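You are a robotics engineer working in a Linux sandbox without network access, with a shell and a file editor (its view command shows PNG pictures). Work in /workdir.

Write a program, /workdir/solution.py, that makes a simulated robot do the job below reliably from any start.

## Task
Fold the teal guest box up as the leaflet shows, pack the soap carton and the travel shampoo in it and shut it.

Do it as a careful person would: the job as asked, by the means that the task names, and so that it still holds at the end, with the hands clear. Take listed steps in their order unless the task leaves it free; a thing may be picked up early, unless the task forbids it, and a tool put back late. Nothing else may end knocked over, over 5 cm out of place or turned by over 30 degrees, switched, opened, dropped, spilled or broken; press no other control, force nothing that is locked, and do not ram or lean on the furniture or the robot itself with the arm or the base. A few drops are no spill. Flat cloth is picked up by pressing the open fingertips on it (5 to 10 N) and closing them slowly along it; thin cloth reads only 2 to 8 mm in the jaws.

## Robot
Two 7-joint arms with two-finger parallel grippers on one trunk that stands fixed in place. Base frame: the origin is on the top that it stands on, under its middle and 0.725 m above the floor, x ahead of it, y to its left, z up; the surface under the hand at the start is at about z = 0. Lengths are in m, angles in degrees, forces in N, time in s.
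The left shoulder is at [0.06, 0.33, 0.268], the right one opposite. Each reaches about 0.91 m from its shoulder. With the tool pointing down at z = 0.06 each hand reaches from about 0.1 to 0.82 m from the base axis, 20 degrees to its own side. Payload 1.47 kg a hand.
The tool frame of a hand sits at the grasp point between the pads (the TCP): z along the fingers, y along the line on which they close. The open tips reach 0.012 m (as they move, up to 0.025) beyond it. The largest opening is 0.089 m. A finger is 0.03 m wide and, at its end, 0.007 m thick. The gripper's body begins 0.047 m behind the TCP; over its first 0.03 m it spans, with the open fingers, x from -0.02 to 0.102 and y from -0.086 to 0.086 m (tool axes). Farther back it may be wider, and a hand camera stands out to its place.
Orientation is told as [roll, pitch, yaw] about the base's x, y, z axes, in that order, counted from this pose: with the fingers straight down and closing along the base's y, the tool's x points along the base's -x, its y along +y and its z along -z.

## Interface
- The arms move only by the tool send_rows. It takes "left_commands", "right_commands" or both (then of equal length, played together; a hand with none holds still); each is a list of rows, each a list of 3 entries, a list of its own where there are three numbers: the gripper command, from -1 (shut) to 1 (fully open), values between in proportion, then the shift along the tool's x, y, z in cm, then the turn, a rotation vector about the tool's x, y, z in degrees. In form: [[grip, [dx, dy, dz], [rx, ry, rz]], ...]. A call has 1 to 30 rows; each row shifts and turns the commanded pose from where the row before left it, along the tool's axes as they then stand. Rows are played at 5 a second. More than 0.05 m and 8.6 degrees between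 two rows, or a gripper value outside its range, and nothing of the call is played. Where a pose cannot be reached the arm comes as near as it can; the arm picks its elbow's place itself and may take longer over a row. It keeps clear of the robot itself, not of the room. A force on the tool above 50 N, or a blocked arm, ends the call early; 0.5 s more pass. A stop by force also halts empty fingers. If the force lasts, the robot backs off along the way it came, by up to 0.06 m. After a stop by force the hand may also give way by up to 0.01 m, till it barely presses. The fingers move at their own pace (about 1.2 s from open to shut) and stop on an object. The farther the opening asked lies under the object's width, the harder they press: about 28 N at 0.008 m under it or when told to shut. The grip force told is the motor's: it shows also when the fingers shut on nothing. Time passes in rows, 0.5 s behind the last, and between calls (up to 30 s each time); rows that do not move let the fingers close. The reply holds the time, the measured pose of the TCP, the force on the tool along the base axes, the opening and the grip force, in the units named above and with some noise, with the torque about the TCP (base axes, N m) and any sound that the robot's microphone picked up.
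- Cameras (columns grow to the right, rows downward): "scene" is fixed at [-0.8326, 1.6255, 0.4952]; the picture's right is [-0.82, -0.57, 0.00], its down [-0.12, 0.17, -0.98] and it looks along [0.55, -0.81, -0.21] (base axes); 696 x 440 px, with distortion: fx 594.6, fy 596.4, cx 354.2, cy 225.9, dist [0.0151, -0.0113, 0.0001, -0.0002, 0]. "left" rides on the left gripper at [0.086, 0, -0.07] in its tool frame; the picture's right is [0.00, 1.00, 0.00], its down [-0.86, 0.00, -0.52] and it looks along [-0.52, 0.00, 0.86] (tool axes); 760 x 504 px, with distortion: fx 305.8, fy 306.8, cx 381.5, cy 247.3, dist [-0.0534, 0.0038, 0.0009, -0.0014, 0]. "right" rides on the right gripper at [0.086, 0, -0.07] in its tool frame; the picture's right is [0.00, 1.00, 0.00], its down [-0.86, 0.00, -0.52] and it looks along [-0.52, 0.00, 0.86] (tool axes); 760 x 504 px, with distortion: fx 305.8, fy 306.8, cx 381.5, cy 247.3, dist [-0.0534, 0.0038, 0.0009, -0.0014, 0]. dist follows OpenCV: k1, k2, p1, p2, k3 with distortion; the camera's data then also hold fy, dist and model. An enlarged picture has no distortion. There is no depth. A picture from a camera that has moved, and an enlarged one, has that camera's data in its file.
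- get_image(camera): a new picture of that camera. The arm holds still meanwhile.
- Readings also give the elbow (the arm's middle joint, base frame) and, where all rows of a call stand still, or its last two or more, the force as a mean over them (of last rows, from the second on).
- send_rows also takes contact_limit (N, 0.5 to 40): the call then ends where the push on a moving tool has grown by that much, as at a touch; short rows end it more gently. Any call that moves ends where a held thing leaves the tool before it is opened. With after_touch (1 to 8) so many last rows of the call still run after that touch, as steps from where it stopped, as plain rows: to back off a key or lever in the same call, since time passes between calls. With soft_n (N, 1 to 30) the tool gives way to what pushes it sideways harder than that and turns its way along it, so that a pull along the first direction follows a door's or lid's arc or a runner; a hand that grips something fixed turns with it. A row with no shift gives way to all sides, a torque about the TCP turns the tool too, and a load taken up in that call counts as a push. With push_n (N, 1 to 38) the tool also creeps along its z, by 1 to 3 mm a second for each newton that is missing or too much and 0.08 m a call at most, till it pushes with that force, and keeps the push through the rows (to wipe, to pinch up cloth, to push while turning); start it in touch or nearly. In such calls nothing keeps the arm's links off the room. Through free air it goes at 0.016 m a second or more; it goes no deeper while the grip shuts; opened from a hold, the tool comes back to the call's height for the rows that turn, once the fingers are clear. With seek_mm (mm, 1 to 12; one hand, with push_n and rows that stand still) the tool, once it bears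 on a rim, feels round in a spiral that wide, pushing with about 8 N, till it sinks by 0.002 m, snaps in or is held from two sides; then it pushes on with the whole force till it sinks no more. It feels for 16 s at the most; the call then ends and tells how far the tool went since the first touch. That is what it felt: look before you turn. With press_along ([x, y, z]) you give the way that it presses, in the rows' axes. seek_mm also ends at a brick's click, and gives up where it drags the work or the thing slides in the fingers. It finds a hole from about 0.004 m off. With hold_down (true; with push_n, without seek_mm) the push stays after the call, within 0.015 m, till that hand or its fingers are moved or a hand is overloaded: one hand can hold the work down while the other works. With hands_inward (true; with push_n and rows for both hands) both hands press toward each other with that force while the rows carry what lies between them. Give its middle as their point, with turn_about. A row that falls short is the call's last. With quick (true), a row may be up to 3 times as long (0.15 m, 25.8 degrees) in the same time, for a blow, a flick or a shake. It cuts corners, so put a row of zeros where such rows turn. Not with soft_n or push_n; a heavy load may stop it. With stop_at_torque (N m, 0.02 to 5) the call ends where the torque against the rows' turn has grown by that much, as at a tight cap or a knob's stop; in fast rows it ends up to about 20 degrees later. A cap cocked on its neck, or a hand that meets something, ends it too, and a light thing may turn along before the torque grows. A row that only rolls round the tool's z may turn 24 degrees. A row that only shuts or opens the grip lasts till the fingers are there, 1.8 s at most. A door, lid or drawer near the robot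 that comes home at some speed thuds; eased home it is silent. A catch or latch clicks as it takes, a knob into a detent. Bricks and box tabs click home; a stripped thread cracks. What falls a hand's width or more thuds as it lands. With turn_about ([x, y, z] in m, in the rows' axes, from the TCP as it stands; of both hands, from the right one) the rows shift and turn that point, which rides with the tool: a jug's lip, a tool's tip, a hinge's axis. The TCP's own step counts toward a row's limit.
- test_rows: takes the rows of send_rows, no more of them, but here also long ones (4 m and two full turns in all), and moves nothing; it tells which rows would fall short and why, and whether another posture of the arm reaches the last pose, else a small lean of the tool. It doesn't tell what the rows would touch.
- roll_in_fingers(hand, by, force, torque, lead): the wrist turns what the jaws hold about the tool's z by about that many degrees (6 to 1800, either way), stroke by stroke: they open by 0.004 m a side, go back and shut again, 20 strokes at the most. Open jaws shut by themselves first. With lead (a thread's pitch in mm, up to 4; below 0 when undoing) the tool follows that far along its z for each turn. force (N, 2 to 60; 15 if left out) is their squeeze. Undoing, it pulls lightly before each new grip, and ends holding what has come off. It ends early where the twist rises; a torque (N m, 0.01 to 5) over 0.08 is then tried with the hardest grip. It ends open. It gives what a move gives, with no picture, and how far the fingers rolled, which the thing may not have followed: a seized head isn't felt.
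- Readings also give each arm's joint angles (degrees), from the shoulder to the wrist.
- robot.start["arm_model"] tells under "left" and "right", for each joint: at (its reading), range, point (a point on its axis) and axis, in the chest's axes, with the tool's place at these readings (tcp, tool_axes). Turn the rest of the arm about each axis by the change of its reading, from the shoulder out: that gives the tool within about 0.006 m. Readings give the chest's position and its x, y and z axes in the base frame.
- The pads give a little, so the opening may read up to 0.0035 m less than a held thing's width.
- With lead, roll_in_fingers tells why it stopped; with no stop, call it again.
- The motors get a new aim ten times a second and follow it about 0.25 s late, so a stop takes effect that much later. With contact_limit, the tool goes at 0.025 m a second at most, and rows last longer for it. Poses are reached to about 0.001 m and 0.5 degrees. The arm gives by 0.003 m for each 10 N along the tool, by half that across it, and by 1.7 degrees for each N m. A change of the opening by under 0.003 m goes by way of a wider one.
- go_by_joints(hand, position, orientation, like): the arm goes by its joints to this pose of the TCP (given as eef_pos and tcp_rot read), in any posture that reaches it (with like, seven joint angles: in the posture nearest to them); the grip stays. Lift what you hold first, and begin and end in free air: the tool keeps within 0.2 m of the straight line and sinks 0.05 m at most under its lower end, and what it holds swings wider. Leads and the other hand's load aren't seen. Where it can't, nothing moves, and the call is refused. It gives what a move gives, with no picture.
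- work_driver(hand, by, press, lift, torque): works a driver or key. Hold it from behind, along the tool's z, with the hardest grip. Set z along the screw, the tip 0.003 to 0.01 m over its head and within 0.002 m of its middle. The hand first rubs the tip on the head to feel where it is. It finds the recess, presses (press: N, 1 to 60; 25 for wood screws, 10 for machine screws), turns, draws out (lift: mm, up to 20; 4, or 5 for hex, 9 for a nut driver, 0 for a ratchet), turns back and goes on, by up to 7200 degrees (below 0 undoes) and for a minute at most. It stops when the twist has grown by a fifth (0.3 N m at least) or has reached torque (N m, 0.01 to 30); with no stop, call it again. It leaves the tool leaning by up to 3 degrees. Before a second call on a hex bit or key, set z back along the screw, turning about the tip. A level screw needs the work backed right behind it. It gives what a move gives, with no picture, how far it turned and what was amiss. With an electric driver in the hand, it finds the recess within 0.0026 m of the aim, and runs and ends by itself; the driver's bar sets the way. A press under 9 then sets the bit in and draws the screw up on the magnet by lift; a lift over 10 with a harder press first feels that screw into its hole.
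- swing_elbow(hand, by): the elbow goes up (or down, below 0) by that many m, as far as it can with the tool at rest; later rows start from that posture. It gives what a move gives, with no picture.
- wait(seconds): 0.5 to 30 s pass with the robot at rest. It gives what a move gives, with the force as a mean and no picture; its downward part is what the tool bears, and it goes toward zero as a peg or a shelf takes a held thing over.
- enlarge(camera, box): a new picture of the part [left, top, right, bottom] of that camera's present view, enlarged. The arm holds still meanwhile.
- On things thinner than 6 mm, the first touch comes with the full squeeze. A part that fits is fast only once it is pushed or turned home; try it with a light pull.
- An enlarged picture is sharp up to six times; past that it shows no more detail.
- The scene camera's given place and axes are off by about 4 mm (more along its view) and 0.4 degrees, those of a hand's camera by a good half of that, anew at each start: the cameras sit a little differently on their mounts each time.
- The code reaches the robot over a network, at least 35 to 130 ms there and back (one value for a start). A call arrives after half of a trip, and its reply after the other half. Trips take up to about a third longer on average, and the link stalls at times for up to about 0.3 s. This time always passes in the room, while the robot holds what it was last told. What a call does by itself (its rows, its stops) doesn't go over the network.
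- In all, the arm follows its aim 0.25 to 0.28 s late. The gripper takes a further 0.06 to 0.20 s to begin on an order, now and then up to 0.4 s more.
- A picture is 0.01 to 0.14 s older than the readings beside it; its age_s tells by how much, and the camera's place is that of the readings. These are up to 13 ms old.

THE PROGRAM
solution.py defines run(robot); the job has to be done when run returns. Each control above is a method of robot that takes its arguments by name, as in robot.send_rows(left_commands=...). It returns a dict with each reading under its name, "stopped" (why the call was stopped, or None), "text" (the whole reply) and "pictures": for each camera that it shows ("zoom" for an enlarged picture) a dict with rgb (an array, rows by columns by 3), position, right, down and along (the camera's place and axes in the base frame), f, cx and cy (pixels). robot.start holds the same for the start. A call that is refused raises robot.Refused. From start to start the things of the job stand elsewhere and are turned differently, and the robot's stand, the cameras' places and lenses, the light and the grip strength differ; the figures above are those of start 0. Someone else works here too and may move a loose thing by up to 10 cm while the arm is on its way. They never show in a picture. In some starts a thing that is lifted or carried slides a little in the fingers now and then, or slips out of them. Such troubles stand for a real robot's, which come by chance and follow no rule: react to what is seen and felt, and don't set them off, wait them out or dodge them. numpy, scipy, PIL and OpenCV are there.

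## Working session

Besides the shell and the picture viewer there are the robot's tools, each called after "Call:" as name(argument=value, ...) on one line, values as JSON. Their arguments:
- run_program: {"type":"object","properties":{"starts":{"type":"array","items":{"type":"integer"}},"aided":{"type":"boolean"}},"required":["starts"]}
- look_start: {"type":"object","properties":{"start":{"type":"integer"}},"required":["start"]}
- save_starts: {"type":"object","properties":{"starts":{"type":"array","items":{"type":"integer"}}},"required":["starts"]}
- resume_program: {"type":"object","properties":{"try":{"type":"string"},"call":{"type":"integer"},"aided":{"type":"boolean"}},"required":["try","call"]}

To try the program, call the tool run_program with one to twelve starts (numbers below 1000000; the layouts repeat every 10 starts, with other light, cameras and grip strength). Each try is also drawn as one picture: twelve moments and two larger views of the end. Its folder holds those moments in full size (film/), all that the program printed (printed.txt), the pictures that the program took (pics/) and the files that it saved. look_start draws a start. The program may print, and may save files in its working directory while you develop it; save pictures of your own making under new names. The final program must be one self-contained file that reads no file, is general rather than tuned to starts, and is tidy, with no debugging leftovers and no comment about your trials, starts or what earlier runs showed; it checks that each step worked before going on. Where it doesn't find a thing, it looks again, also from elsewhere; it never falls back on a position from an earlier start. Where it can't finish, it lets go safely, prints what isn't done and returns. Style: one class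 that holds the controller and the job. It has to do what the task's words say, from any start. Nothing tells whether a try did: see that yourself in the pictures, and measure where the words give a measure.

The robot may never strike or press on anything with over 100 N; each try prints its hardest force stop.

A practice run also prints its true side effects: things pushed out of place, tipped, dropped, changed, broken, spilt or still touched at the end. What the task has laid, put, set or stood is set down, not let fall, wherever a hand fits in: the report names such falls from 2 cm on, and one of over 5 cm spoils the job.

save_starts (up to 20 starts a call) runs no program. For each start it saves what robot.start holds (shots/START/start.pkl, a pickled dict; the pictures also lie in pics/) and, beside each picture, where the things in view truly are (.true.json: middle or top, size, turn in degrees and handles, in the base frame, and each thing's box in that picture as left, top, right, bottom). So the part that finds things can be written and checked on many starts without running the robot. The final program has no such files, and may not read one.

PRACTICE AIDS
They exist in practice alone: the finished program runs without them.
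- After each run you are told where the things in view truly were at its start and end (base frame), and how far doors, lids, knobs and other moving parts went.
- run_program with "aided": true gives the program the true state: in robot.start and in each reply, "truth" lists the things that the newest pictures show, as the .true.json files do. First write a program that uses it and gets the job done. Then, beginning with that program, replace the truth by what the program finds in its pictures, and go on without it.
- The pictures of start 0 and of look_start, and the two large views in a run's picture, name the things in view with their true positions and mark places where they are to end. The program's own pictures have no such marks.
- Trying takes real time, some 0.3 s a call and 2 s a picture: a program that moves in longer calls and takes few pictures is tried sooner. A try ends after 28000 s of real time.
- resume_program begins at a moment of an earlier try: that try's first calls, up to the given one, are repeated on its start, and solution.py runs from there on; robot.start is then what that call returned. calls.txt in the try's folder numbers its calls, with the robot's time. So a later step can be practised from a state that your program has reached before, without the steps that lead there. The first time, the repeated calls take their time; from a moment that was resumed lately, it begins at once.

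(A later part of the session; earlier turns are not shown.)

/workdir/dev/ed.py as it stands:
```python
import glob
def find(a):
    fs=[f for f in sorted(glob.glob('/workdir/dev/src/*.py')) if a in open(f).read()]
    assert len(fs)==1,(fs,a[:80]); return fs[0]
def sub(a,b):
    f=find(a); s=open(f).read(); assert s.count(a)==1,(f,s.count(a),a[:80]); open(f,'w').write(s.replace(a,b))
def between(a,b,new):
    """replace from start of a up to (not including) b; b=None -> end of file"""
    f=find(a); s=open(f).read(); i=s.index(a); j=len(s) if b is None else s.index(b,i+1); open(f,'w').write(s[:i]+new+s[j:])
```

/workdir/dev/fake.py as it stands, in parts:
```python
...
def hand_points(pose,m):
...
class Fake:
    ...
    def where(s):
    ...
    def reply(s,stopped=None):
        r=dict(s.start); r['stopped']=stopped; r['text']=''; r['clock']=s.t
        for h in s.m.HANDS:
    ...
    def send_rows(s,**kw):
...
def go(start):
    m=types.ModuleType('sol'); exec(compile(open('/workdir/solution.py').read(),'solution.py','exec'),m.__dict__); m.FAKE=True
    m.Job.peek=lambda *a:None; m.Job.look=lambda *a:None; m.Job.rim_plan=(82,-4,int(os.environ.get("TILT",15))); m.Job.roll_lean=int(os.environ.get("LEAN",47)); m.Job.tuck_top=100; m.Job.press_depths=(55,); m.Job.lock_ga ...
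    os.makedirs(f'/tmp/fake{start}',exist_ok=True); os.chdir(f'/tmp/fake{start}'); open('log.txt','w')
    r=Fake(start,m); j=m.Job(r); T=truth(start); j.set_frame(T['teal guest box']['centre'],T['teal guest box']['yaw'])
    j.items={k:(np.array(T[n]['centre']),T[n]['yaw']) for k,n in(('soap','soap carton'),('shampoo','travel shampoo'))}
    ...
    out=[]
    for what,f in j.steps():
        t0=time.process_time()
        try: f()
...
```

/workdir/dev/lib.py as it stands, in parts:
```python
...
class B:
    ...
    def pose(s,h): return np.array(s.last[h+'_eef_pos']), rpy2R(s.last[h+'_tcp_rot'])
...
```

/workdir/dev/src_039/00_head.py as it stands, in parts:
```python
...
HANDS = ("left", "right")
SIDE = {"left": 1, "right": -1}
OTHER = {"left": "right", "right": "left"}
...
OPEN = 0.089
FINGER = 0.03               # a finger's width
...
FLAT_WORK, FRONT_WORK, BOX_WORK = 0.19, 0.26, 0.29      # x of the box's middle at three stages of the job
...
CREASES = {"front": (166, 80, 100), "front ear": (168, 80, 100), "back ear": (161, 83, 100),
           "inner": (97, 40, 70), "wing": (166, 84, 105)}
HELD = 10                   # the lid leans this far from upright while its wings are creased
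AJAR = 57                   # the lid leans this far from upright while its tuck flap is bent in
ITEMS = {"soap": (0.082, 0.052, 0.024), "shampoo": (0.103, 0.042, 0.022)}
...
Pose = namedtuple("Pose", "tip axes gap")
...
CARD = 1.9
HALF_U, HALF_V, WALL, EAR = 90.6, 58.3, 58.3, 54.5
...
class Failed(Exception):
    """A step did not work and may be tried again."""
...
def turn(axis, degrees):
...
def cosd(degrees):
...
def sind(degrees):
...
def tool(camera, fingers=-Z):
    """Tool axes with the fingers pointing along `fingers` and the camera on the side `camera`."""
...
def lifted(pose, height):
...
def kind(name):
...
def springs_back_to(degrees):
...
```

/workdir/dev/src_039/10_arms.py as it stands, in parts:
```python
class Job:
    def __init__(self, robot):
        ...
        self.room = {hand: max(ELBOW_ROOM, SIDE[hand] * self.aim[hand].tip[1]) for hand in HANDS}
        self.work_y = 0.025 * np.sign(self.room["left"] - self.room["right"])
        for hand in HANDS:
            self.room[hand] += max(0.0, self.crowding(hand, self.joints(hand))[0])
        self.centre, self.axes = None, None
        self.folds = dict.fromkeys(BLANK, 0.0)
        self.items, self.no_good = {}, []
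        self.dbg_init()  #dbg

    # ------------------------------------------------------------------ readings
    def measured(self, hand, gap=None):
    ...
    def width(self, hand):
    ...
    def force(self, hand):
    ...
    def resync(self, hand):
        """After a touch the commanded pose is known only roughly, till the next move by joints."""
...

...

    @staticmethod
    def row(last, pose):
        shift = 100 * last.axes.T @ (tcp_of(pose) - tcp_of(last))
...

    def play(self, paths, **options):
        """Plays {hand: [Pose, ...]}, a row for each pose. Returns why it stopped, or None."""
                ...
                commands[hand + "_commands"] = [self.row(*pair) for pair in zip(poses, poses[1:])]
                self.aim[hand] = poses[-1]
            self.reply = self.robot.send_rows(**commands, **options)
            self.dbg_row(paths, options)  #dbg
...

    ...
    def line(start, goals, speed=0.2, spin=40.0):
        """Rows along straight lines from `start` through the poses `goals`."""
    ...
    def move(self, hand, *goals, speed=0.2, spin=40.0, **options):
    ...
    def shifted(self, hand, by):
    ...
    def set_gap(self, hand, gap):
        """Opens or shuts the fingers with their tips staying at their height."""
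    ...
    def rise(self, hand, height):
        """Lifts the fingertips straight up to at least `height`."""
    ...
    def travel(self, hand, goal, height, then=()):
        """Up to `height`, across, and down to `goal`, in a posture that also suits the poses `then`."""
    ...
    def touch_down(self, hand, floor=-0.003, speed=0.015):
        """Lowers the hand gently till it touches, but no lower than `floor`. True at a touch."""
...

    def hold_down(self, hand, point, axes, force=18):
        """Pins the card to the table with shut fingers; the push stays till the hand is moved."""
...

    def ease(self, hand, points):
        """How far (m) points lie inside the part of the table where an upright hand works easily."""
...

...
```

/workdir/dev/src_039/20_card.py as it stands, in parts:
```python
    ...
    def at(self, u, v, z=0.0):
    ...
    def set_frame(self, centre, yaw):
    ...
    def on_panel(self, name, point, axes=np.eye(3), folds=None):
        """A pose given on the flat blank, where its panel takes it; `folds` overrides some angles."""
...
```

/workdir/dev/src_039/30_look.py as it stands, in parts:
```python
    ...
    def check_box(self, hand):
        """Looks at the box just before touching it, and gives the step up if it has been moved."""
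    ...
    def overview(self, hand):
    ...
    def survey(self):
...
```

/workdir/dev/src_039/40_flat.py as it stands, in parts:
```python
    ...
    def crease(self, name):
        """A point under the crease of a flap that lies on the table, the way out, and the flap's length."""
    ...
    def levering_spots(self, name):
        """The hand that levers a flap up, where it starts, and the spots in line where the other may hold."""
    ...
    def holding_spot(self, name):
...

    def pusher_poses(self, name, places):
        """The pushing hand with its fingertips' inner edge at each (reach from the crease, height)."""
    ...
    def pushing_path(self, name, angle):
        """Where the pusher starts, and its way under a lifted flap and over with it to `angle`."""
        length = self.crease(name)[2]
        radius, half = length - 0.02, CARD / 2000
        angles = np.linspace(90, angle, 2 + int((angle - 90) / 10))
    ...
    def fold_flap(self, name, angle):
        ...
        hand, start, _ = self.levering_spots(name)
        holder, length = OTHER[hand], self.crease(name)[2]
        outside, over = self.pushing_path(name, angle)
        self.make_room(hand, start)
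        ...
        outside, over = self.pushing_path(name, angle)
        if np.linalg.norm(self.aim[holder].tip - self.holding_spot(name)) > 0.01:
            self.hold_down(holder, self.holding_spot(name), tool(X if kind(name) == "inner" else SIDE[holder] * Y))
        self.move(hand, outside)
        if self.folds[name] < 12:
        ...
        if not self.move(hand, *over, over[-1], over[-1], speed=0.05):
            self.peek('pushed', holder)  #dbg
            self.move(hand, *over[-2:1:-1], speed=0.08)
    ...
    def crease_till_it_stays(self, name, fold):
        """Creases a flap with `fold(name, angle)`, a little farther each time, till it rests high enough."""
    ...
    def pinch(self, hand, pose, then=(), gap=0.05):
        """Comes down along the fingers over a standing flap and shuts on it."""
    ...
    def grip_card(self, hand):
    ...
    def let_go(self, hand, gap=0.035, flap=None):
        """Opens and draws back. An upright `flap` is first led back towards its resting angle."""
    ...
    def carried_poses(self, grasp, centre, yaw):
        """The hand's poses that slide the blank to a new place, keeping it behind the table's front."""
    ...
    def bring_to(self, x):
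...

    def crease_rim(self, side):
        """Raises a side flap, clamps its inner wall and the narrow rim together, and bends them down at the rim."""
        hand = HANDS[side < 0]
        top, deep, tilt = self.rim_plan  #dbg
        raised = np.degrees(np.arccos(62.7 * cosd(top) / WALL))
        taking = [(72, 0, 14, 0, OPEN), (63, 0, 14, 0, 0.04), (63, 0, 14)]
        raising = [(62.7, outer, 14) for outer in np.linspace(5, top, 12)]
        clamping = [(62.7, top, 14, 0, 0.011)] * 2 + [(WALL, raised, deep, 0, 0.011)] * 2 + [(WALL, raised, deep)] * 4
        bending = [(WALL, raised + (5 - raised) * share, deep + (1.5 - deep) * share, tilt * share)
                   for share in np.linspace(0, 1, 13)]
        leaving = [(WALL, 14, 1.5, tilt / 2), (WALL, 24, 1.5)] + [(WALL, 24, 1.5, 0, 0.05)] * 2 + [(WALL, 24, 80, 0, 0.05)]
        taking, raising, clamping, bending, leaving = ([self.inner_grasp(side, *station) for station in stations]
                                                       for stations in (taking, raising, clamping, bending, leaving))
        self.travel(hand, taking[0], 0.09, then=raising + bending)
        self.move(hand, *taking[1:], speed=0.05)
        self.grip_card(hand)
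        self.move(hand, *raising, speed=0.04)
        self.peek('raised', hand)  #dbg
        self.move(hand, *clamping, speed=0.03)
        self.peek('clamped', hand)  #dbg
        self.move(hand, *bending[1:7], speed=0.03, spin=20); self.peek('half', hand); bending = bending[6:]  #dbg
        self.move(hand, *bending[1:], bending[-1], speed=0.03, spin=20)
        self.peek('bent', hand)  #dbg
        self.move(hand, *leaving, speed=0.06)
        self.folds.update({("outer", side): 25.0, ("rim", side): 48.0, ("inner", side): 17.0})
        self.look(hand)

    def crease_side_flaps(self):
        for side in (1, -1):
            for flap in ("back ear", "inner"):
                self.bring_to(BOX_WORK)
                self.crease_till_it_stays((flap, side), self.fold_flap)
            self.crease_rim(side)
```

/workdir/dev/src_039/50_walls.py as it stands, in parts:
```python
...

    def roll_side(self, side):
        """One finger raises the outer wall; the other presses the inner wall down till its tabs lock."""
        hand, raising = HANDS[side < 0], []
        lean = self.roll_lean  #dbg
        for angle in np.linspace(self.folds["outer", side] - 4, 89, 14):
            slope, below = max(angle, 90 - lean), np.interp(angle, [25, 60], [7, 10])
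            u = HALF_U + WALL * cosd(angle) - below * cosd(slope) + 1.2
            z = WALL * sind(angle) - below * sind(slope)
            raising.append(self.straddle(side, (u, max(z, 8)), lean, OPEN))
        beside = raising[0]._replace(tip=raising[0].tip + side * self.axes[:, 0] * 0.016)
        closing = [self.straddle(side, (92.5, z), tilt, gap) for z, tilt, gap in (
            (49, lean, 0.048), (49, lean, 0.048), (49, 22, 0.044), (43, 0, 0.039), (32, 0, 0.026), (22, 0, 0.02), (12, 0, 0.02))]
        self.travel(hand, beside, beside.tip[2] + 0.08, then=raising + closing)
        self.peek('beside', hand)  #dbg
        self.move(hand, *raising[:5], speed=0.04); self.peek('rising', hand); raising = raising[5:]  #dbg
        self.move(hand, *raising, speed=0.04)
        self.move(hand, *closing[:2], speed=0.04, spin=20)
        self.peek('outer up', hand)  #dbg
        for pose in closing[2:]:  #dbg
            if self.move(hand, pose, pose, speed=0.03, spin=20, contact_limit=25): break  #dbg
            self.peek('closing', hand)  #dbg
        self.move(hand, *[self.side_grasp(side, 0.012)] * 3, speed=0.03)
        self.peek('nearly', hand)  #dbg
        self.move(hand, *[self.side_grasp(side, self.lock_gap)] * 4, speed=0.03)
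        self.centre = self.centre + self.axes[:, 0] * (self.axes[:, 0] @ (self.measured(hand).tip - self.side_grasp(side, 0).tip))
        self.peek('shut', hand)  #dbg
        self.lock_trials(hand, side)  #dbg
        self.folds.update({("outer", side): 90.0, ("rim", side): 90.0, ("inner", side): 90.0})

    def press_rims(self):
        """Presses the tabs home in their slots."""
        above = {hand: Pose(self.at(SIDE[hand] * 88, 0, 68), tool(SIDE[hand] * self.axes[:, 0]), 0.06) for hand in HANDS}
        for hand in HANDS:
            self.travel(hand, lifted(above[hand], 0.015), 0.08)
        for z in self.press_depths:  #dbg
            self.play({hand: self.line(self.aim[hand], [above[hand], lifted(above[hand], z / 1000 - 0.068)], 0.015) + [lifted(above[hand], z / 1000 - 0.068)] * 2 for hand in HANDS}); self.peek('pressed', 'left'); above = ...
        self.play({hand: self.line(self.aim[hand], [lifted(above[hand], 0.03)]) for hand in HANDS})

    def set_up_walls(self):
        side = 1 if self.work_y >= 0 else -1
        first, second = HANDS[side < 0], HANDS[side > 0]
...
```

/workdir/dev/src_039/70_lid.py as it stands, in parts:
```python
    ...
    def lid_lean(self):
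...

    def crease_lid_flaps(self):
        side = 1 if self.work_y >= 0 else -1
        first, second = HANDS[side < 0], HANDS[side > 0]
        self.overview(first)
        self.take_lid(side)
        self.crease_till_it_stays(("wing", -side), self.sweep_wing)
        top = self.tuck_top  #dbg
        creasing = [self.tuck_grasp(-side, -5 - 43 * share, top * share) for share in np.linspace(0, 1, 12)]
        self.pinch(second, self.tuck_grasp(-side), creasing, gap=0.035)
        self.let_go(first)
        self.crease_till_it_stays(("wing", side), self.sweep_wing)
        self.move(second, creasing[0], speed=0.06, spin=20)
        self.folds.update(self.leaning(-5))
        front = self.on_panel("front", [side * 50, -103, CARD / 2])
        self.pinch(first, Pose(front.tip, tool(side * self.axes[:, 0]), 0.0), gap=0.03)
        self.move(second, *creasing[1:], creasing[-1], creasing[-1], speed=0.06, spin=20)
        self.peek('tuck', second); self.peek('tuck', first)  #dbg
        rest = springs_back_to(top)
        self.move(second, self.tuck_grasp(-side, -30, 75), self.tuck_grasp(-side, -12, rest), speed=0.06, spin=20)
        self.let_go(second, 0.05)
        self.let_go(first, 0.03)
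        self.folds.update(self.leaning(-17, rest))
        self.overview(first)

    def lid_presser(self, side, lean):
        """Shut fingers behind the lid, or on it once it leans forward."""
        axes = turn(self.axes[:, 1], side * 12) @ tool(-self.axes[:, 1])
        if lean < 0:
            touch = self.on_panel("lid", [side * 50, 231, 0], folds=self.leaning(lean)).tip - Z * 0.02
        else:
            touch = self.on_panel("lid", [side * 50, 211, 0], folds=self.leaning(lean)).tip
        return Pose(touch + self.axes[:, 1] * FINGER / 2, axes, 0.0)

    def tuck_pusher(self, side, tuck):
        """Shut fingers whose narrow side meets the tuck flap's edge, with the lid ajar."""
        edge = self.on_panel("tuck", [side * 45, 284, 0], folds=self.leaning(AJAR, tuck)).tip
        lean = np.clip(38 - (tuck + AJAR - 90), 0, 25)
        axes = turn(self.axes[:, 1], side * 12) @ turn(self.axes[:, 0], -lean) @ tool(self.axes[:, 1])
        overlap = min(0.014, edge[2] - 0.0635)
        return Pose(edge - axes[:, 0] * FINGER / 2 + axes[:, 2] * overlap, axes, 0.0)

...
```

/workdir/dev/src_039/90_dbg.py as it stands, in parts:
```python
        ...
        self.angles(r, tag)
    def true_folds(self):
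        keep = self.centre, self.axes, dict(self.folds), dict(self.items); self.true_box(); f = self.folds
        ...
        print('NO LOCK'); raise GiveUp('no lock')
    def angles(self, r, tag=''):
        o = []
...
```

```bash
cd /workdir/dev; python3 - <<'EOF'
from ed import *
sub('''        self.items, self.no_good = {}, []
''','''        self.items, self.no_good = {}, []
        self.holder, self.clicks, self.locked = None, 0, []
''')
sub('''        self.work_y = 0.025 * np.sign(self.room["left"] - self.room["right"])
''','''        self.work_y = 0.025 * np.sign(self.room["left"] - self.room["right"])
        self.roomy_side = 1 if self.work_y >= 0 else -1
''')
between('    def play(self, paths','    @staticmethod\n    def line','''    def play(self, paths, resumes=4, **options):
        """Plays {hand: [Pose, ...]}, a row for each pose. Returns why it stopped, or None.

        It goes on after a stop that is no obstacle: card leaving the fingers, or a jolt on the holding hand.
        """
        count = max(len(path) for path in paths.values())
        paths = {hand: list(path) + [path[-1]] * (count - len(path)) for hand, path in paths.items()}
        if self.holder in paths:
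            self.holder = None
        for first in range(0, count, 30):
            commands = {}
            for hand, path in paths.items():
                poses = [self.aim[hand]] + path[first:first + 30]
                commands[hand + "_commands"] = [self.row(*pair) for pair in zip(poses, poses[1:])]
                self.aim[hand] = poses[-1]
            self.reply = self.robot.send_rows(**commands, **options)
            self.dbg_row(paths, options)  #dbg
            self.clicks += sum(line.count("click") for line in self.reply["text"].splitlines() if "heard" in line)
            stopped = self.reply["stopped"]
            if not stopped:
                continue
            jolted, at_row = f"({self.holder} hand)" in stopped, re.search(r"row (\\d+)", stopped)
            if resumes and at_row and (jolted or "left the tool" in stopped):
                row = first + int(at_row[1]) - 1
                self.aim.update({hand: self.measured(hand, path[row].gap) for hand, path in paths.items()})
                if jolted:
                    self.resync(self.holder)
                    self.press_on(self.holder)
                return self.play({hand: self.line(self.aim[hand], [path[row]], 0.04) + path[row + 1:]
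                                  for hand, path in paths.items()}, resumes - 1, **options)
            for hand in paths:
                self.resync(hand)
            return stopped
        return None

''')
between('    def hold_down(self','    def ease(','''    def hold_down(self, hand, point, axes):
        """Pins the card to the table with shut fingers; the push stays till the hand is moved."""
        self.travel(hand, Pose(point + Z * 0.008, axes, 0.0), 0.09)
        self.touch_down(hand)
        self.press_on(hand)

    def press_on(self, hand):
        self.move(hand, self.shifted(hand, -Z * 0.0003 * max(12 - self.force(hand)[2], 0)), speed=0.008)
        for _ in range(3):
            if not self.play({hand: [self.aim[hand]] * 5}, push_n=18, hold_down=True):
                break
        self.resync(hand)
        self.holder = hand

''')
sub('''        self.aim[hand] = pose
        self.dbg_row''','''        self.aim[hand], self.holder = pose, None if self.holder == hand else self.holder
        self.dbg_row''')
sub('''        if np.linalg.norm(self.aim[holder].tip - self.holding_spot(name)) > 0.01:
            self.hold_down(holder, self.holding_spot(name), tool(X if kind(name) == "inner" else SIDE[holder] * Y))
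''','''        self.pin_for(name)
''')
sub("        holder, length = OTHER[hand], self.crease(name)[2]\n","        length = self.crease(name)[2]\n")
sub("self.peek('pushed', holder)","self.peek('pushed', OTHER[hand])")
sub('''    def pusher_poses(self''','''    def pin_for(self, name):
        holder, spot = OTHER[self.levering_spots(name)[0]], self.holding_spot(name)
        if self.holder != holder or np.linalg.norm(self.aim[holder].tip - spot) > 0.01:
            self.hold_down(holder, spot, tool(X if kind(name) == "inner" else SIDE[holder] * Y))

    def pusher_poses(self''')
between('    def crease_rim(self',None,'''    def crease_rim(self, side):
        """Raises a side flap, clamps its inner wall and the narrow rim together, and bends them down at the rim."""
        hand, top, loose = HANDS[side < 0], 89, 0.008
        top, loose = self.rim_plan  #dbg
        taking = [(72, 0, 14, 0, OPEN), (63, 0, 14, 0, 0.04), (63, 0, 14)]
        raising = [(62.7, outer, np.interp(outer, [5, 60], [14, 10.5])) for outer in np.linspace(5, top, 12)]
        clamping = [(62.7, top, 10.5, 0, loose)] * 2 + [(WALL, top, -4, 0, loose)] * 2 + [(WALL, top, -4)] * 4
        bending = [(WALL, top + (5 - top) * share, 5.5 * share - 4, 15 * share) for share in np.linspace(0, 1, 13)]
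        leaving = [(WALL, 14, 1.5, 7), (WALL, 24, 1.5)] + [(WALL, 24, 1.5, 0, 0.05)] * 2 + [(WALL, 24, 80, 0, 0.05)]
        taking, raising, clamping, bending, leaving = ([self.inner_grasp(side, *station) for station in stations]
                                                       for stations in (taking, raising, clamping, bending, leaving))
        self.pin_for(("inner", side))
        self.travel(hand, taking[0], 0.09, then=raising + bending)
        self.move(hand, *taking[1:], speed=0.05)
        self.grip_card(hand)
        self.move(hand, *raising, speed=0.04)
        self.peek('raised', hand)  #dbg
        if self.move(hand, *clamping, speed=0.03) or self.width(hand) > 0.005:
            self.set_gap(hand, 0.04)
            raise Failed("the fingers caught on the rim")
        self.peek('clamped', hand)  #dbg
        self.move(hand, *bending[1:], bending[-1], speed=0.03, spin=20)
        self.peek('bent', hand)  #dbg
        self.move(hand, *leaving, speed=0.06)
        self.folds.update({("outer", side): 25.0, ("rim", side): 48.0, ("inner", side): 17.0})
        self.look(hand)

    def side_angle(self, side):
        """The inner wall's angle to the table."""
        return sum(self.folds[part, side] for part in ("outer", "rim", "inner"))

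    def crease_side_flaps(self):
        for side in (1, -1):
            for flap in ("back ear", "inner"):
                self.bring_to(BOX_WORK)
                self.crease_till_it_stays((flap, side), self.fold_flap)
            self.repeat(lambda: self.crease_rim(side), lambda: self.folds["outer", side] > 19 and self.side_angle(side) > 79,
                        "a side wall's rim could not be creased")
''')
between('    def roll_side(self',None,'''    def roll_side(self, side):
        """One finger raises the outer wall; the other rolls the inner wall over and strokes it down into its slots."""
        hand, lean, raising = HANDS[side < 0], 46, []
        for angle in np.linspace(self.folds["outer", side] - 4, 89, 14):
            slope, below = max(angle, 90 - lean), np.interp(angle, [25, 60], [7, 10])
            u = HALF_U + WALL * cosd(angle) - below * cosd(slope) + 1.2
            z = WALL * sind(angle) - below * sind(slope)
            raising.append(self.straddle(side, (u, max(z, 8)), lean, OPEN))
        beside = raising[0]._replace(tip=raising[0].tip + side * self.axes[:, 0] * 0.016)
        closing = [self.straddle(side, (92.5, z), tilt, gap) for z, tilt, gap in (
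            (49, lean, 0.048), (49, 22, 0.044), (43, 0, 0.039), (32, 0, 0.026), (22, 0, 0.02), (12, 0, 0.02))
            for _ in range(3)]
        self.travel(hand, beside, beside.tip[2] + 0.08, then=raising + closing)
        self.peek('beside', hand)  #dbg
        self.move(hand, *raising, *closing[:3], speed=0.04, spin=20)
        self.peek('outer up', hand)  #dbg
        if self.move(hand, *closing[3:], speed=0.03, spin=20, contact_limit=25):
            return self.let_go(hand, 0.06)
        loose, tight = self.side_grasp(side, 0.012), self.side_grasp(side, 0.0055)
        self.move(hand, *[loose] * 3, *[tight] * 4, speed=0.03)
        self.centre = self.centre + self.axes[:, 0] * (self.axes[:, 0] @ (self.measured(hand).tip - tight.tip))
        self.peek('shut', hand)  #dbg
        self.move(hand, *[loose] * 2, *[lifted(loose, 0.01)] * 2, *[lifted(tight, 0.01)] * 3, speed=0.03)
        self.move(hand, lifted(tight, -0.002), speed=0.012)
        self.peek('pulled', hand)  #dbg
        self.folds.update({("outer", side): 90.0, ("rim", side): 90.0, ("inner", side): 90.0})
        self.let_go(hand, 0.03)

    def press_rim(self, side):
        """Open fingers press a side wall's tabs home; they stay there and hold the box."""
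        hand = HANDS[side < 0]
        above = Pose(self.at(side * 88, 0, 68), tool(side * self.axes[:, 0]), 0.06)
        self.travel(hand, above, 0.08)
        self.move(hand, *[lifted(above, -0.015)] * 3, speed=0.015)
        self.peek('pressed', hand)  #dbg

    def lock_side(self, side):
        hand = HANDS[side < 0]
        for _ in range(2):
            clicks = self.clicks
            self.roll_side(side)
            self.look(hand)
            if self.side_angle(side) > 255:
                self.press_rim(side)
                if self.clicks > clicks:
                    return self.locked.append(side)
        raise Failed("the tabs of a side wall did not click home")

    def lock_walls(self):
        if self.locked:
            self.press_rim(self.locked[0])
        else:
            self.raise_back(self.roomy_side)
            self.lock_side(self.roomy_side)
            self.let_go(HANDS[self.roomy_side > 0])
        self.lock_side(-self.locked[0])
        self.play({hand: self.line(self.aim[hand], [self.shifted(hand, Z * 0.05)]) for hand in HANDS})
        self.look(HANDS[self.roomy_side < 0])

    def set_up_walls(self):
        self.repeat(self.lock_walls, lambda: len(self.locked) == 2, "the side walls do not lock")
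''')
between('    def crease_lid_flaps(self',None,'''    def crease_lid_flaps(self):
        side = self.roomy_side
        first, second = HANDS[side < 0], HANDS[side > 0]
        self.overview(first)
        self.take_lid(side)
        self.crease_till_it_stays(("wing", -side), self.sweep_wing)
        top = 100
        top = self.tuck_top  #dbg
        creasing = [self.tuck_grasp(-side, -5 - 43 * share, top * share) for share in np.linspace(0, 1, 12)]
        self.pinch(second, self.tuck_grasp(-side), creasing, gap=0.035)
        self.let_go(first)
        self.crease_till_it_stays(("wing", side), self.sweep_wing)
        self.move(second, creasing[0], speed=0.06, spin=20)
        self.folds.update(self.leaning(-5))
        front = Pose(self.on_panel("front", [side * 50, -103, CARD / 2]).tip, tool(side * self.axes[:, 0]), 0.0)
        centre, yaw = np.array([CLOSING[0], side * CLOSING[1], 0.0]), 90 + side * CLOSING[2]
        turning = self.carried_poses(front, centre, yaw)[0]
        self.pinch(first, front, turning, gap=0.03)
        self.move(second, *creasing[1:], creasing[-1], creasing[-1], speed=0.06, spin=20)
        self.peek('tuck', second); self.peek('tuck', first)  #dbg
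        rest = springs_back_to(top)
        self.move(second, self.tuck_grasp(-side, -30, 75), self.tuck_grasp(-side, -12, rest), speed=0.06, spin=20)
        self.let_go(second, 0.05)
        self.folds.update(self.leaning(-11, rest))
        self.travel(second, Pose(np.array([0.3, -side * 0.22, 0.24]), tool(X), 0.08), 0.24)
        self.move(first, *turning, lifted(turning[-1], -0.001), speed=0.06, spin=25)
        self.set_frame(centre, yaw)
        self.let_go(first, 0.03)
        self.look(second)

    def lid_presser(self, lean):
        """One fingertip on the lid's back; once the lid is low, the other stands behind the box and backs it."""
        along, back = np.interp(lean, [0, AJAR, 92], [95, 72, 80]), np.interp(lean, [-20, AJAR, 92], [15, 99.3 - AJAR, 8.5])
        axes = turn(self.axes[:, 0], -back) @ tool(self.axes[:, 0] * np.sign(self.axes[0, 0]))
        touch = self.on_panel("lid", [0, 116.3 + along, 0], folds=self.leaning(lean)).tip
        return Pose(touch + axes[:, 1] * np.sign(axes[:, 1] @ self.axes[:, 1]) * 0.04, axes, 0.08)

    def from_the_front(self, point):
        """Open fingers that lean away from the box's front, their near corners either side of `point`."""
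        axes = turn(self.axes[:, 0], 28) @ tool(-self.axes[:, 1])
        return Pose(point + axes[:, 0] * FINGER / 2, axes, 0.06)

    def shut_lid(self):
        """One hand lowers the lid; the other keeps the box from sliding and then bends the tuck flap in."""
        pusher, presser = HANDS[self.roomy_side < 0], HANDS[self.roomy_side > 0]
        stop = self.from_the_front(self.on_panel("front", [0, -100, -2.5]).tip)
        aside = self.from_the_front(self.at(0, -105, 42))
        high = self.from_the_front(self.at(0, -105, 135))
        self.travel(pusher, high, 0.12, then=[aside, stop, aside])
        self.check_box(pusher)
        stop = self.from_the_front(self.on_panel("front", [0, -100, -2.5]).tip)
        self.move(pusher, aside, stop, speed=0.08)
        lowering = [self.lid_presser(lean) for lean in np.linspace(self.lid_lean() - 14, AJAR, 14)]
        self.travel(presser, lowering[0], 0.23, then=lowering + [self.lid_presser(92)])
        self.move(presser, *lowering[1:], speed=0.06, spin=20)
        self.peek('ajar', presser)  #dbg
        self.move(pusher, aside, high, speed=0.08)
        self.folds.update(self.leaning(AJAR, self.folds["tuck"]))
        self.look(pusher)
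        bending = [self.from_the_front(self.on_panel("tuck", [0, 274, 0], folds=self.leaning(AJAR, tuck)).tip)
                   for tuck in np.linspace(self.folds["tuck"] - 20, self.tuck_in, 14)]
        self.move(pusher, *bending[:8], speed=0.04); self.peek('bending', presser); bending = bending[8:]  #dbg
        self.move(pusher, *bending, speed=0.04)
        self.peek('bent', presser); self.peek('bent', pusher)  #dbg
        self.move(presser, *[self.lid_presser(lean) for lean in (62, 65, 68)], speed=0.03, spin=15)
        self.peek('entered', presser)  #dbg
        self.move(pusher, self.shifted(pusher, -self.axes[:, 1] * 0.05 + Z * 0.015), high, speed=0.06)
        self.peek('released', pusher)  #dbg
        self.move(presser, *[self.lid_presser(lean) for lean in (76, 82, 87, self.lid_in, self.lid_in)], speed=0.025, spin=15)
        self.peek('pressed', pusher)  #dbg
        self.move(presser, self.shifted(presser, self.axes[:, 1] * 0.004 + Z * 0.02), speed=0.03)
        self.rise(presser, 0.16)
        self.folds.update(self.leaning(90, 90))
        self.look(pusher)
        self.look(presser)
''')
sub("AJAR = 57 ","CLOSING = (0.255, 0.04, 78) # to be shut, the box stands at this x and y and is turned this far, its front to one hand\nAJAR = 58 ")
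EOF
cat > e.py <<'EOF'
import os, re, sys, traceback
def variants(j, start):
    global CLOSING
    top, loose, j.tuck_top, j.tuck_in, j.lid_in = {
        7: (89, 8, 100, 106, 92), 17: (92, 8, 108, 110, 94), 27: (86, 7, 100, 102, 92), 37: (89, 10, 92, 106, 95),
        2: (89, 8, 100, 110, 95), 22: (92, 9, 105, 106, 92)}.get(start, (89, 8, 100, 106, 93))
    j.rim_plan = top, loose / 1000
    if os.environ.get('CLOSING'): CLOSING = eval(os.environ['CLOSING'])
def run(robot):
    m = re.search(r'start(\d+)', os.getcwd()); start = int(m[1]) if m else 0
    CREASES['front'] = (166, 76, 100)
    CREASES['front ear'] = (168, 70, 100); CREASES['wing'] = (166, 75, 100); CREASES['back ear'] = (161, 78, 100)
    CREASES['inner'] = (97, 30, 80)
    j = Job(robot); j.true_box(); variants(j, start)
    try:
        for what, f in j.steps():
            f(); j.log('   <%d> DONE' % j.robot.n, what); last = what
    except Exception as e:
        j.log(traceback.format_exc()); print('FAILED', what, j.robot.n, repr(e))
EOF
python3 - <<'EOF'
import re
s=open('/workdir/dev/fake.py').read()
i=s.index("m.Job.rim_plan="); j=s.index("\n",i)
s=s[:i]+"m.CREASES['inner']=(97,30,80)"+s[j:]
s=s.replace("r=Fake(start,m); j=m.Job(r);","r=Fake(start,m); j=m.Job(r); m.variants(j,start);")
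s=s.replace("r['text']='';","r['text']='heard: click' if 'press_rim' in s.where() else '';")
s=s.replace("    for what,f in j.steps():\n","    steps=j.steps()\n    if os.environ.get('LID'):\n        j.survey(); j.set_frame((0.29,j.work_y),90); j.folds.update({k:90. for k in j.folds if k!='floor'}); j.folds.update({'front':84.,'back':84.,'lid':-39.,'tuck':0.,('wing',1):0.,('wing',-1):0.}); steps=steps[-2:]\n    for what,f in steps:\n")
open('/workdir/dev/fake.py','w').write(s)
s=open('/workdir/dev/src/90_dbg.py').read()
i=s.index("    def true_folds"); j=s.index("    def angles")
open('/workdir/dev/src/90_dbg.py','w').write(s[:i]+s[j:])
EOF
cd /workdir; python3 dev/build.py dev/e.py; (LID=1 TH=0.008 python3 dev/fake.py 0 2 & LID=1 TH=0.008 python3 dev/fake.py 5 7; wait)
```

```text
1360 lines
== 0 t= 108 147 calls 67
    drags 0
     travel<survey r crowd0 0.009
     crease_lid_flaps r crowd3 0.012
     pinch<crease_lid_flaps l miss 0.010
     crease_lid_flaps l crowd9 0.008
     crease_lid_flaps l crowd16 0.025
     set_gap<let_go<crease_lid_flaps l crowd16 0.025
     let_go<crease_lid_flaps l crowd16 0.030
     rise<travel<shut_lid l crowd16 0.030
     travel<shut_lid l crowd16 0.030
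     rise<travel<travel l crowd16 0.034
     travel<travel<shut_lid l crowd16 0.153
     travel<travel<shut_lid l dip 0.114
     travel<shut_lid r crowd0 0.048
     shut_lid r crowd0 0.039
== 2 t= 103 134 calls 61
    drags 0
     crease_lid_flaps r crowd3 0.012
     pinch<crease_lid_flaps l miss 0.010
     crease_lid_flaps l crowd16 0.139
     set_gap<let_go<crease_lid_flaps l crowd16 0.139
     let_go<crease_lid_flaps l crowd16 0.140
     rise<travel<shut_lid l crowd16 0.140
     travel<shut_lid l crowd16 0.140
     travel<shut_lid r crowd0 0.048
     shut_lid r crowd0 0.039
== 5 t= 105 144 calls 67
    drags 0
     crease_lid_flaps l crowd3 0.012
     pinch<crease_lid_flaps r miss 0.010
     crease_lid_flaps r crowd9 0.008
     crease_lid_flaps r crowd16 0.026
     set_gap<let_go<crease_lid_flaps r crowd16 0.026
     let_go<crease_lid_flaps r crowd16 0.030
     rise<travel<shut_lid r crowd16 0.031
     travel<shut_lid r crowd16 0.031
     rise<travel<travel r crowd16 0.034
     travel<travel<shut_lid r crowd16 0.153
     travel<travel<shut_lid r dip 0.114
     travel<shut_lid l crowd0 0.048
     shut_lid l crowd0 0.039
== 7 t= 103 134 calls 59
    drags 0
     pinch<crease_lid_flaps hands -dist -0.016
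     set_gap<grip_card<pinch hands -dist -0.016
     set_gap<let_go<crease_lid_flaps hands -dist -0.016
     crease_lid_flaps l crowd16 0.021
     set_gap<let_go<crease_lid_flaps l crowd16 0.021
     let_go<crease_lid_flaps l crowd16 0.026
     rise<travel<shut_lid l crowd16 0.027
     travel<shut_lid l crowd16 0.027
```

```bash
cd /workdir/dev; python3 - <<'EOF'
from ed import *
sub('''front = Pose(self.on_panel("front", [side * 50, -103, CARD / 2]).tip, tool(side * self.axes[:, 0]), 0.0)''','''front = Pose(self.on_panel("front", [side * 58, -103, CARD / 2]).tip, tool(-side * self.axes[:, 0]), 0.0)''')
EOF
cd /workdir; python3 dev/build.py dev/e.py; cat > /tmp/scan.py <<'EOF'
import sys,types,numpy as np,os
sys.path.insert(0,'/workdir/dev'); import fake
m=types.ModuleType('sol'); exec(compile(open('/workdir/solution.py').read(),'solution.py','exec'),m.__dict__); m.FAKE=True
os.chdir('/tmp'); r=fake.Fake(0,m); j=m.Job(r); print(j.room)
j.folds.update({k:90. for k in j.folds if k!='floor'}); j.folds.update({'front':84.,'back':84.,'lid':-5.,'tuck':51.})
for th in (45,60,78,90):
  for x in (0.25,0.275):
    out=[]
    for y in (0.04,0.08,0.12):
        j.set_frame((x,y),90+th)
        low=[j.lid_presser(l) for l in np.linspace(-25,92,12)]; low=[m.lifted(low[0],0.07)]+low
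        c,q=j.best_posture('right',low); w=max((j.crowding('right',j.solve('right',q,p,8)) for p in low),key=max).argmax()
        F=j.from_the_front; hi=F(j.at(0,-105,135)); ps=[hi,F(j.at(0,-105,42)),F(j.at(0,-65,42)),hi,F(j.at(0,-45,78))]
        c2,q=j.best_posture('left',ps); w2=max((j.crowding('left',j.solve('left',q,p,8)) for p in ps),key=max).argmax()
        P=np.vstack([fake.hand_points(p,m) for p in ps]); leaf=np.max(P[:,0]-0.577*P[:,2]-(0.395-0.1735*(P[:,1]-0.075)))
        out.append(f'y={y}: A {c:.3f}({w}) B {c2:.3f}({w2}) leaf {leaf:.3f}')
    print(th,x,' | '.join(out))
EOF
python3 /tmp/scan.py
```

```text
1360 lines
{'left': np.float64(0.7306), 'right': 0.425}
45 0.25 y=0.04: A 0.137(0) B -0.026(9) leaf 0.042 | y=0.08: A 0.090(0) B -0.026(9) leaf 0.049 | y=0.12: A 0.044(0) B -0.026(9) leaf 0.056
45 0.275 y=0.04: A 0.115(0) B -0.026(9) leaf 0.067 | y=0.08: A 0.072(0) B -0.026(9) leaf 0.074 | y=0.12: A 0.029(0) B -0.026(9) leaf 0.081
60 0.25 y=0.04: A 0.156(0) B -0.026(9) leaf 0.001 | y=0.08: A 0.146(0) B -0.026(9) leaf 0.008 | y=0.12: A 0.077(0) B -0.026(9) leaf 0.015
60 0.275 y=0.04: A 0.156(0) B -0.026(9) leaf 0.026 | y=0.08: A 0.098(0) B -0.026(9) leaf 0.033 | y=0.12: A 0.042(0) B -0.026(9) leaf 0.040
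78 0.25 y=0.04: A 0.055(0) B -0.014(13) leaf -0.064 | y=0.08: A 0.128(0) B -0.010(13) leaf -0.057 | y=0.12: A 0.013(0) B -0.007(13) leaf -0.050
78 0.275 y=0.04: A 0.090(0) B -0.023(13) leaf -0.039 | y=0.08: A 0.075(0) B -0.020(13) leaf -0.032 | y=0.12: A -0.007(9) B -0.017(13) leaf -0.025
90 0.25 y=0.04: A -0.005(9) B 1.001(13) leaf -0.094 | y=0.08: A 0.038(0) B 0.013(8) leaf -0.087 | y=0.12: A -0.004(0) B 1.015(8) leaf -0.081
90 0.275 y=0.04: A 0.044(0) B -0.010(13) leaf -0.069 | y=0.08: A -0.012(9) B -0.005(13) leaf -0.062 | y=0.12: A -0.009(9) B -0.005(13) leaf -0.056
```

```bash
cd /workdir; cat > /tmp/scan.py <<'EOF'
import sys,types,numpy as np,os
sys.path.insert(0,'/workdir/dev'); import fake
m=types.ModuleType('sol'); exec(compile(open('/workdir/solution.py').read(),'solution.py','exec'),m.__dict__); m.FAKE=True
os.chdir('/tmp'); r=fake.Fake(7,m); j=m.Job(r); print(j.room, [j.aim[h].tip.round(2) for h in m.HANDS], [j.crowding(h,j.joints(h))[:2]+j.room[h] for h in m.HANDS])
j.folds.update({k:90. for k in j.folds if k!='floor'}); j.folds.update({'front':84.,'back':84.,'lid':-5.,'tuck':51.})
for th in (80,90,100):
  for x in (0.25,0.27,0.29):
    out=[]
    for y in (0.0,0.04,0.07,0.10):
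        j.set_frame((x,y),90+th)
        low=[j.lid_presser(l) for l in np.linspace(-25,92,12)]; low=[m.lifted(low[0],0.07)]+low
        c,q=j.best_posture('right',low); w=max((j.crowding('right',j.solve('right',q,p,8)) for p in low),key=max).argmax()
        F=j.from_the_front; hi=F(j.at(0,-105,135)); ps=[hi,F(j.at(0,-105,42)),F(j.at(0,-65,42)),hi,F(j.at(0,-45,78))]
        c2,q=j.best_posture('left',ps); w2=max((j.crowding('left',j.solve('left',q,p,8)) for p in ps),key=max).argmax()
        out.append(f'y={y}: A {c:.3f}({w}) B {c2:.3f}({w2})')
    print(th,x,' | '.join(out))
EOF
python3 /tmp/scan.py
```

```text
{'left': np.float64(0.5459452158251036), 'right': np.float64(0.5234404372965822)} [array([0.34, 0.19, 0.33]), array([ 0.36, -0.14,  0.32])] [array([0.5459, 0.4769]), array([0.5234, 0.4646])]
80 0.25 y=0.0: A -0.005(13) B -0.014(13) | y=0.04: A -0.015(9) B -0.013(13) | y=0.07: A 0.031(0) B -0.010(13) | y=0.1: A -0.006(9) B -0.008(13)
80 0.27 y=0.0: A -0.010(13) B -0.023(13) | y=0.04: A -0.011(0) B -0.018(13) | y=0.07: A -0.020(9) B -0.016(13) | y=0.1: A -0.019(9) B -0.014(13)
80 0.29 y=0.0: A -0.013(0) B -0.026(9) | y=0.04: A -0.012(0) B -0.026(9) | y=0.07: A -0.020(9) B -0.024(13) | y=0.1: A -0.017(9) B -0.021(13)
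90 0.25 y=0.0: A -0.010(0) B 0.004(13) | y=0.04: A -0.007(0) B 1.001(13) | y=0.07: A -0.015(0) B 0.011(8) | y=0.1: A -0.012(0) B 1.015(8)
90 0.27 y=0.0: A -0.008(0) B -0.011(9) | y=0.04: A -0.006(0) B -0.008(13) | y=0.07: A -0.013(0) B -0.005(13) | y=0.1: A -0.009(0) B -0.005(13)
90 0.29 y=0.0: A -0.024(9) B -0.010(13) | y=0.04: A -0.023(9) B -0.014(13) | y=0.07: A -0.009(0) B -0.011(13) | y=0.1: A -0.021(9) B -0.009(13)
100 0.25 y=0.0: A -0.022(9) B 0.012(13) | y=0.04: A -0.020(9) B 0.031(0) | y=0.07: A -0.007(0) B 0.083(2) | y=0.1: A -0.020(0) B 1.119(2)
100 0.27 y=0.0: A -0.014(0) B 0.007(13) | y=0.04: A -0.013(0) B 0.015(13) | y=0.07: A -0.021(0) B 1.022(13) | y=0.1: A -0.023(9) B 1.039(2)
100 0.29 y=0.0: A -0.023(9) B -0.002(13) | y=0.04: A -0.024(9) B 0.008(13) | y=0.07: A -0.025(9) B 1.009(13) | y=0.1: A -0.024(9) B 1.014(8)
```

```bash
cd /workdir/dev; python3 - <<'EOF'
from ed import *
sub("(0.255, 0.04, 78) #","(0.27, 0.11, 86)  #")
EOF
cd /workdir; python3 dev/build.py dev/e.py; (LID=1 TH=0.008 python3 dev/fake.py 0 2 4 & LID=1 TH=0.008 python3 dev/fake.py 5 7 8; wait)
```

```text
1360 lines
== 0 t= 111 140 calls 61
    drags 0
     travel<survey r crowd0 0.009
     crease_lid_flaps r crowd3 0.012
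== 2 t= 106 135 calls 59
    drags 0
     crease_lid_flaps r crowd3 0.012
== 4 t= 110 139 calls 60
    drags 0
     crease_lid_flaps r crowd3 0.012
== 5 t= 108 137 calls 61
    drags 0
     crease_lid_flaps l crowd3 0.012
== 7 t= 106 135 calls 57
    drags 0
     pinch<crease_lid_flaps hands -dist -0.016
     set_gap<grip_card<pinch hands -dist -0.016
     set_gap<let_go<crease_lid_flaps hands -dist -0.016
== 8 t= 108 137 calls 61
    drags 0
     crease_lid_flaps l crowd3 0.012
```

```bash
cd /workdir; cat > /tmp/side.py <<'EOF'
import sys,types,numpy as np,os,cv2
sys.path.insert(0,'/workdir/dev'); import fake
m=types.ModuleType('sol'); exec(compile(open('/workdir/solution.py').read(),'solution.py','exec'),m.__dict__); m.FAKE=True
os.chdir('/tmp'); r=fake.Fake(0,m); j=m.Job(r)
j.folds.update({k:90. for k in j.folds if k!='floor'}); j.folds.update({'front':84.,'back':84.,'lid':-5.,'tuck':51.})
j.set_frame((0.27,0.11),176); F=j.from_the_front
tp=lambda T:F(j.on_panel("tuck",[0,274,0],folds=j.leaning(58,T)).tip)
stop=F(j.on_panel("front",[0,-100,-2.5]).tip)
cases=[(-11,51,j.lid_presser(-25),stop),(30,51,j.lid_presser(30),stop),(58,51,j.lid_presser(58),stop),(58,51,j.lid_presser(58),tp(31)),(58,106,j.lid_presser(58),tp(106)),(90,86,j.lid_presser(92),F(j.at(0,-105,135)))]
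ims=[]
for lean,T,A,B in cases:
    im=np.full((340,480,3),255,np.uint8); px=lambda P:np.c_[240+P[:,1],320-P[:,2]].round().astype(int)
    f={**j.folds,**j.leaning(lean,T)}; pl=j.placements(f)
    for n,p in m.BLANK.items(): cv2.polylines(im,[px(p.outline@pl[n][0].T+pl[n][1])],True,(128,128,0) if isinstance(n,str) else (220,220,180),2 if isinstance(n,str) else 1)
    for pose,c in((A,(0,0,255)),(B,(255,0,0))):
        for q in px(1000*(fake.hand_points(pose,m)-j.centre)@j.axes): cv2.circle(im,tuple(int(a) for a in q),1,c,-1)
        for s in(1,-1):
            o=np.array([(x,s*(500*pose.gap+y),z) for x,y,z in((15,0,-40),(15,0,0),(15,4,0),(-15,4,0),(-15,0,0),(-15,0,-40))])/1000
            cv2.polylines(im,[px(1000*(pose.tip+o@pose.axes.T-j.centre)@j.axes)],False,c,1)
    ims.append(im)
cv2.imwrite('/tmp/side.png',np.vstack([np.hstack(ims[:3]),np.hstack(ims[3:])]))
EOF
python3 /tmp/side.py
```

```text
(no output)
```

View /tmp/side.png

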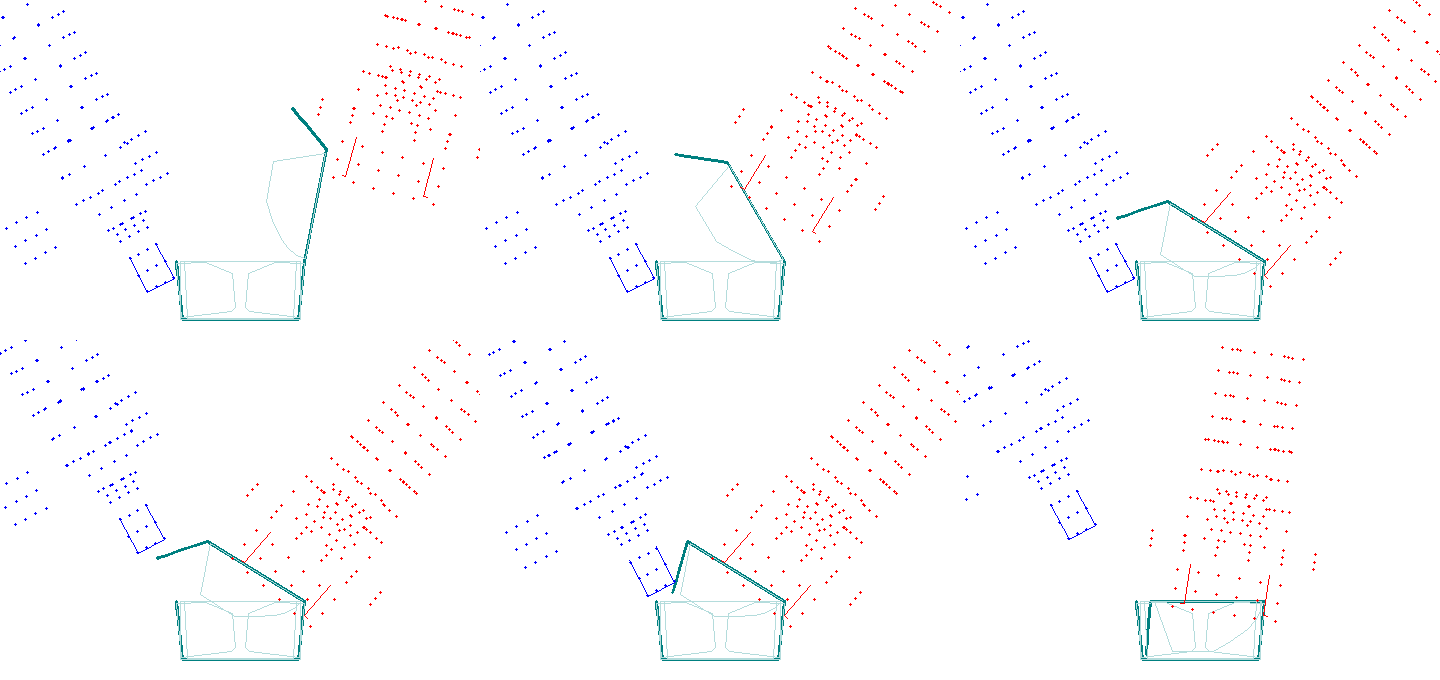

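```bash
cd /workdir; (TH=0.012 python3 dev/fake.py 2 & TH=0.012 python3 dev/fake.py 6; wait)
```

```text
[201 406s] rise<travel<press_rim l p=[0.29  0.113  .]/0 F=[0. 0. 0.] w=30.0 j=[ 33 -18  11 158   5  40  39]  heard: click
[202 410s] travel<press_rim<lock_side l p=[0.29  0 .]/0 F=[0. 0. 0.] w=60.0 j=[ 19 -17  26 158  12  37 124]  heard: click
[203 412s] press_rim<lock_side<lock_walls l p=[0.2 .]/0 F=[0. 0. 0.] w=60.0 j=[ 18 -14  27 159  11  34 125]  heard: click
[218 442s] rise<travel<press_rim r p=[ 0.29  -0.06 .]/0 F=[0. 0. 0.] w=30.0 j=[-10 -21  61 150  26  44  29]  heard: click
[219 445s] travel<press_rim<lock_side r p=[ 0.29   .]/0 F=[0. 0. 0.] w=60.0 j=[-27 -33  78 149  45  49 106]  heard: click
[220 447s] press_rim<lock_side<lock_walls r p=[ 0. .]/0 F=[0. 0. 0.] w=60.0 j=[-30 -31  83 149  46  46 105]  heard: click
== 2 t= 21 41 90 165 348 448 517 598 626 calls 314
   <pick soap right 1 -15 <carry left 0.0085 5 <pick soap right 1 0 <pick shampoo left 1 30 <pick shampoo left 1 0 drags 0
     travel<pick<clear_place r crowd0 0.013
     travel<hold_down<pin_for r crowd0 0.026
     fold_flap<raise_a_handle<crease_front_wall l crowd8 0.017
     fold_flap<raise_a_handle<crease_front_wall hands -dist -0.008
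     sweep_front_ear<crease_front_ears hands -dist -0.013
[206 405s] rise<travel<press_rim r p=[ 0.29  -0.11 .]/0 F=[0. 0. 0.] w=30.0 j=[ 33 -18  11 158   5  40  39]  heard: click
[207 408s] travel<press_rim<lock_side r p=[ 0.29   .]/0 F=[0. 0. 0.] w=60.0 j=[ 18 -17  27 158  12  37 124]  heard: click
[208 410s] press_rim<lock_side<lock_walls r p=[ 0. .]/0 F=[0. 0. 0.] w=60.0 j=[ 18 -14  27 159  11  34 125]  heard: click
[223 440s] rise<travel<press_rim l p=[0.29  0.063  .]/0 F=[0. 0. 0.] w=30.0 j=[-10 -20  61 150  26  44  29]  heard: click
[224 444s] travel<press_rim<lock_side l p=[0.29  0 .]/0 F=[0. 0. 0.] w=60.0 j=[-27 -33  78 149  45  49 106]  heard: click
[225 446s] press_rim<lock_side<lock_walls l p=[0.2 .]/0 F=[0. 0. 0.] w=60.0 j=[-30 -31  83 149  46  46 105]  heard: click
== 6 t= 27 45 89 164 347 447 514 594 623 calls 317
   <pick soap left 1 30 <carry left 0.007600000000000001 8 <pick soap left 1 0 <pick shampoo right 1 -15 <pick shampoo right 1 0 drags 0
     fold_flap<raise_a_handle<crease_front_wall hands -dist -0.015
     sweep_front_ear<crease_front_ears hands -dist -0.013
```

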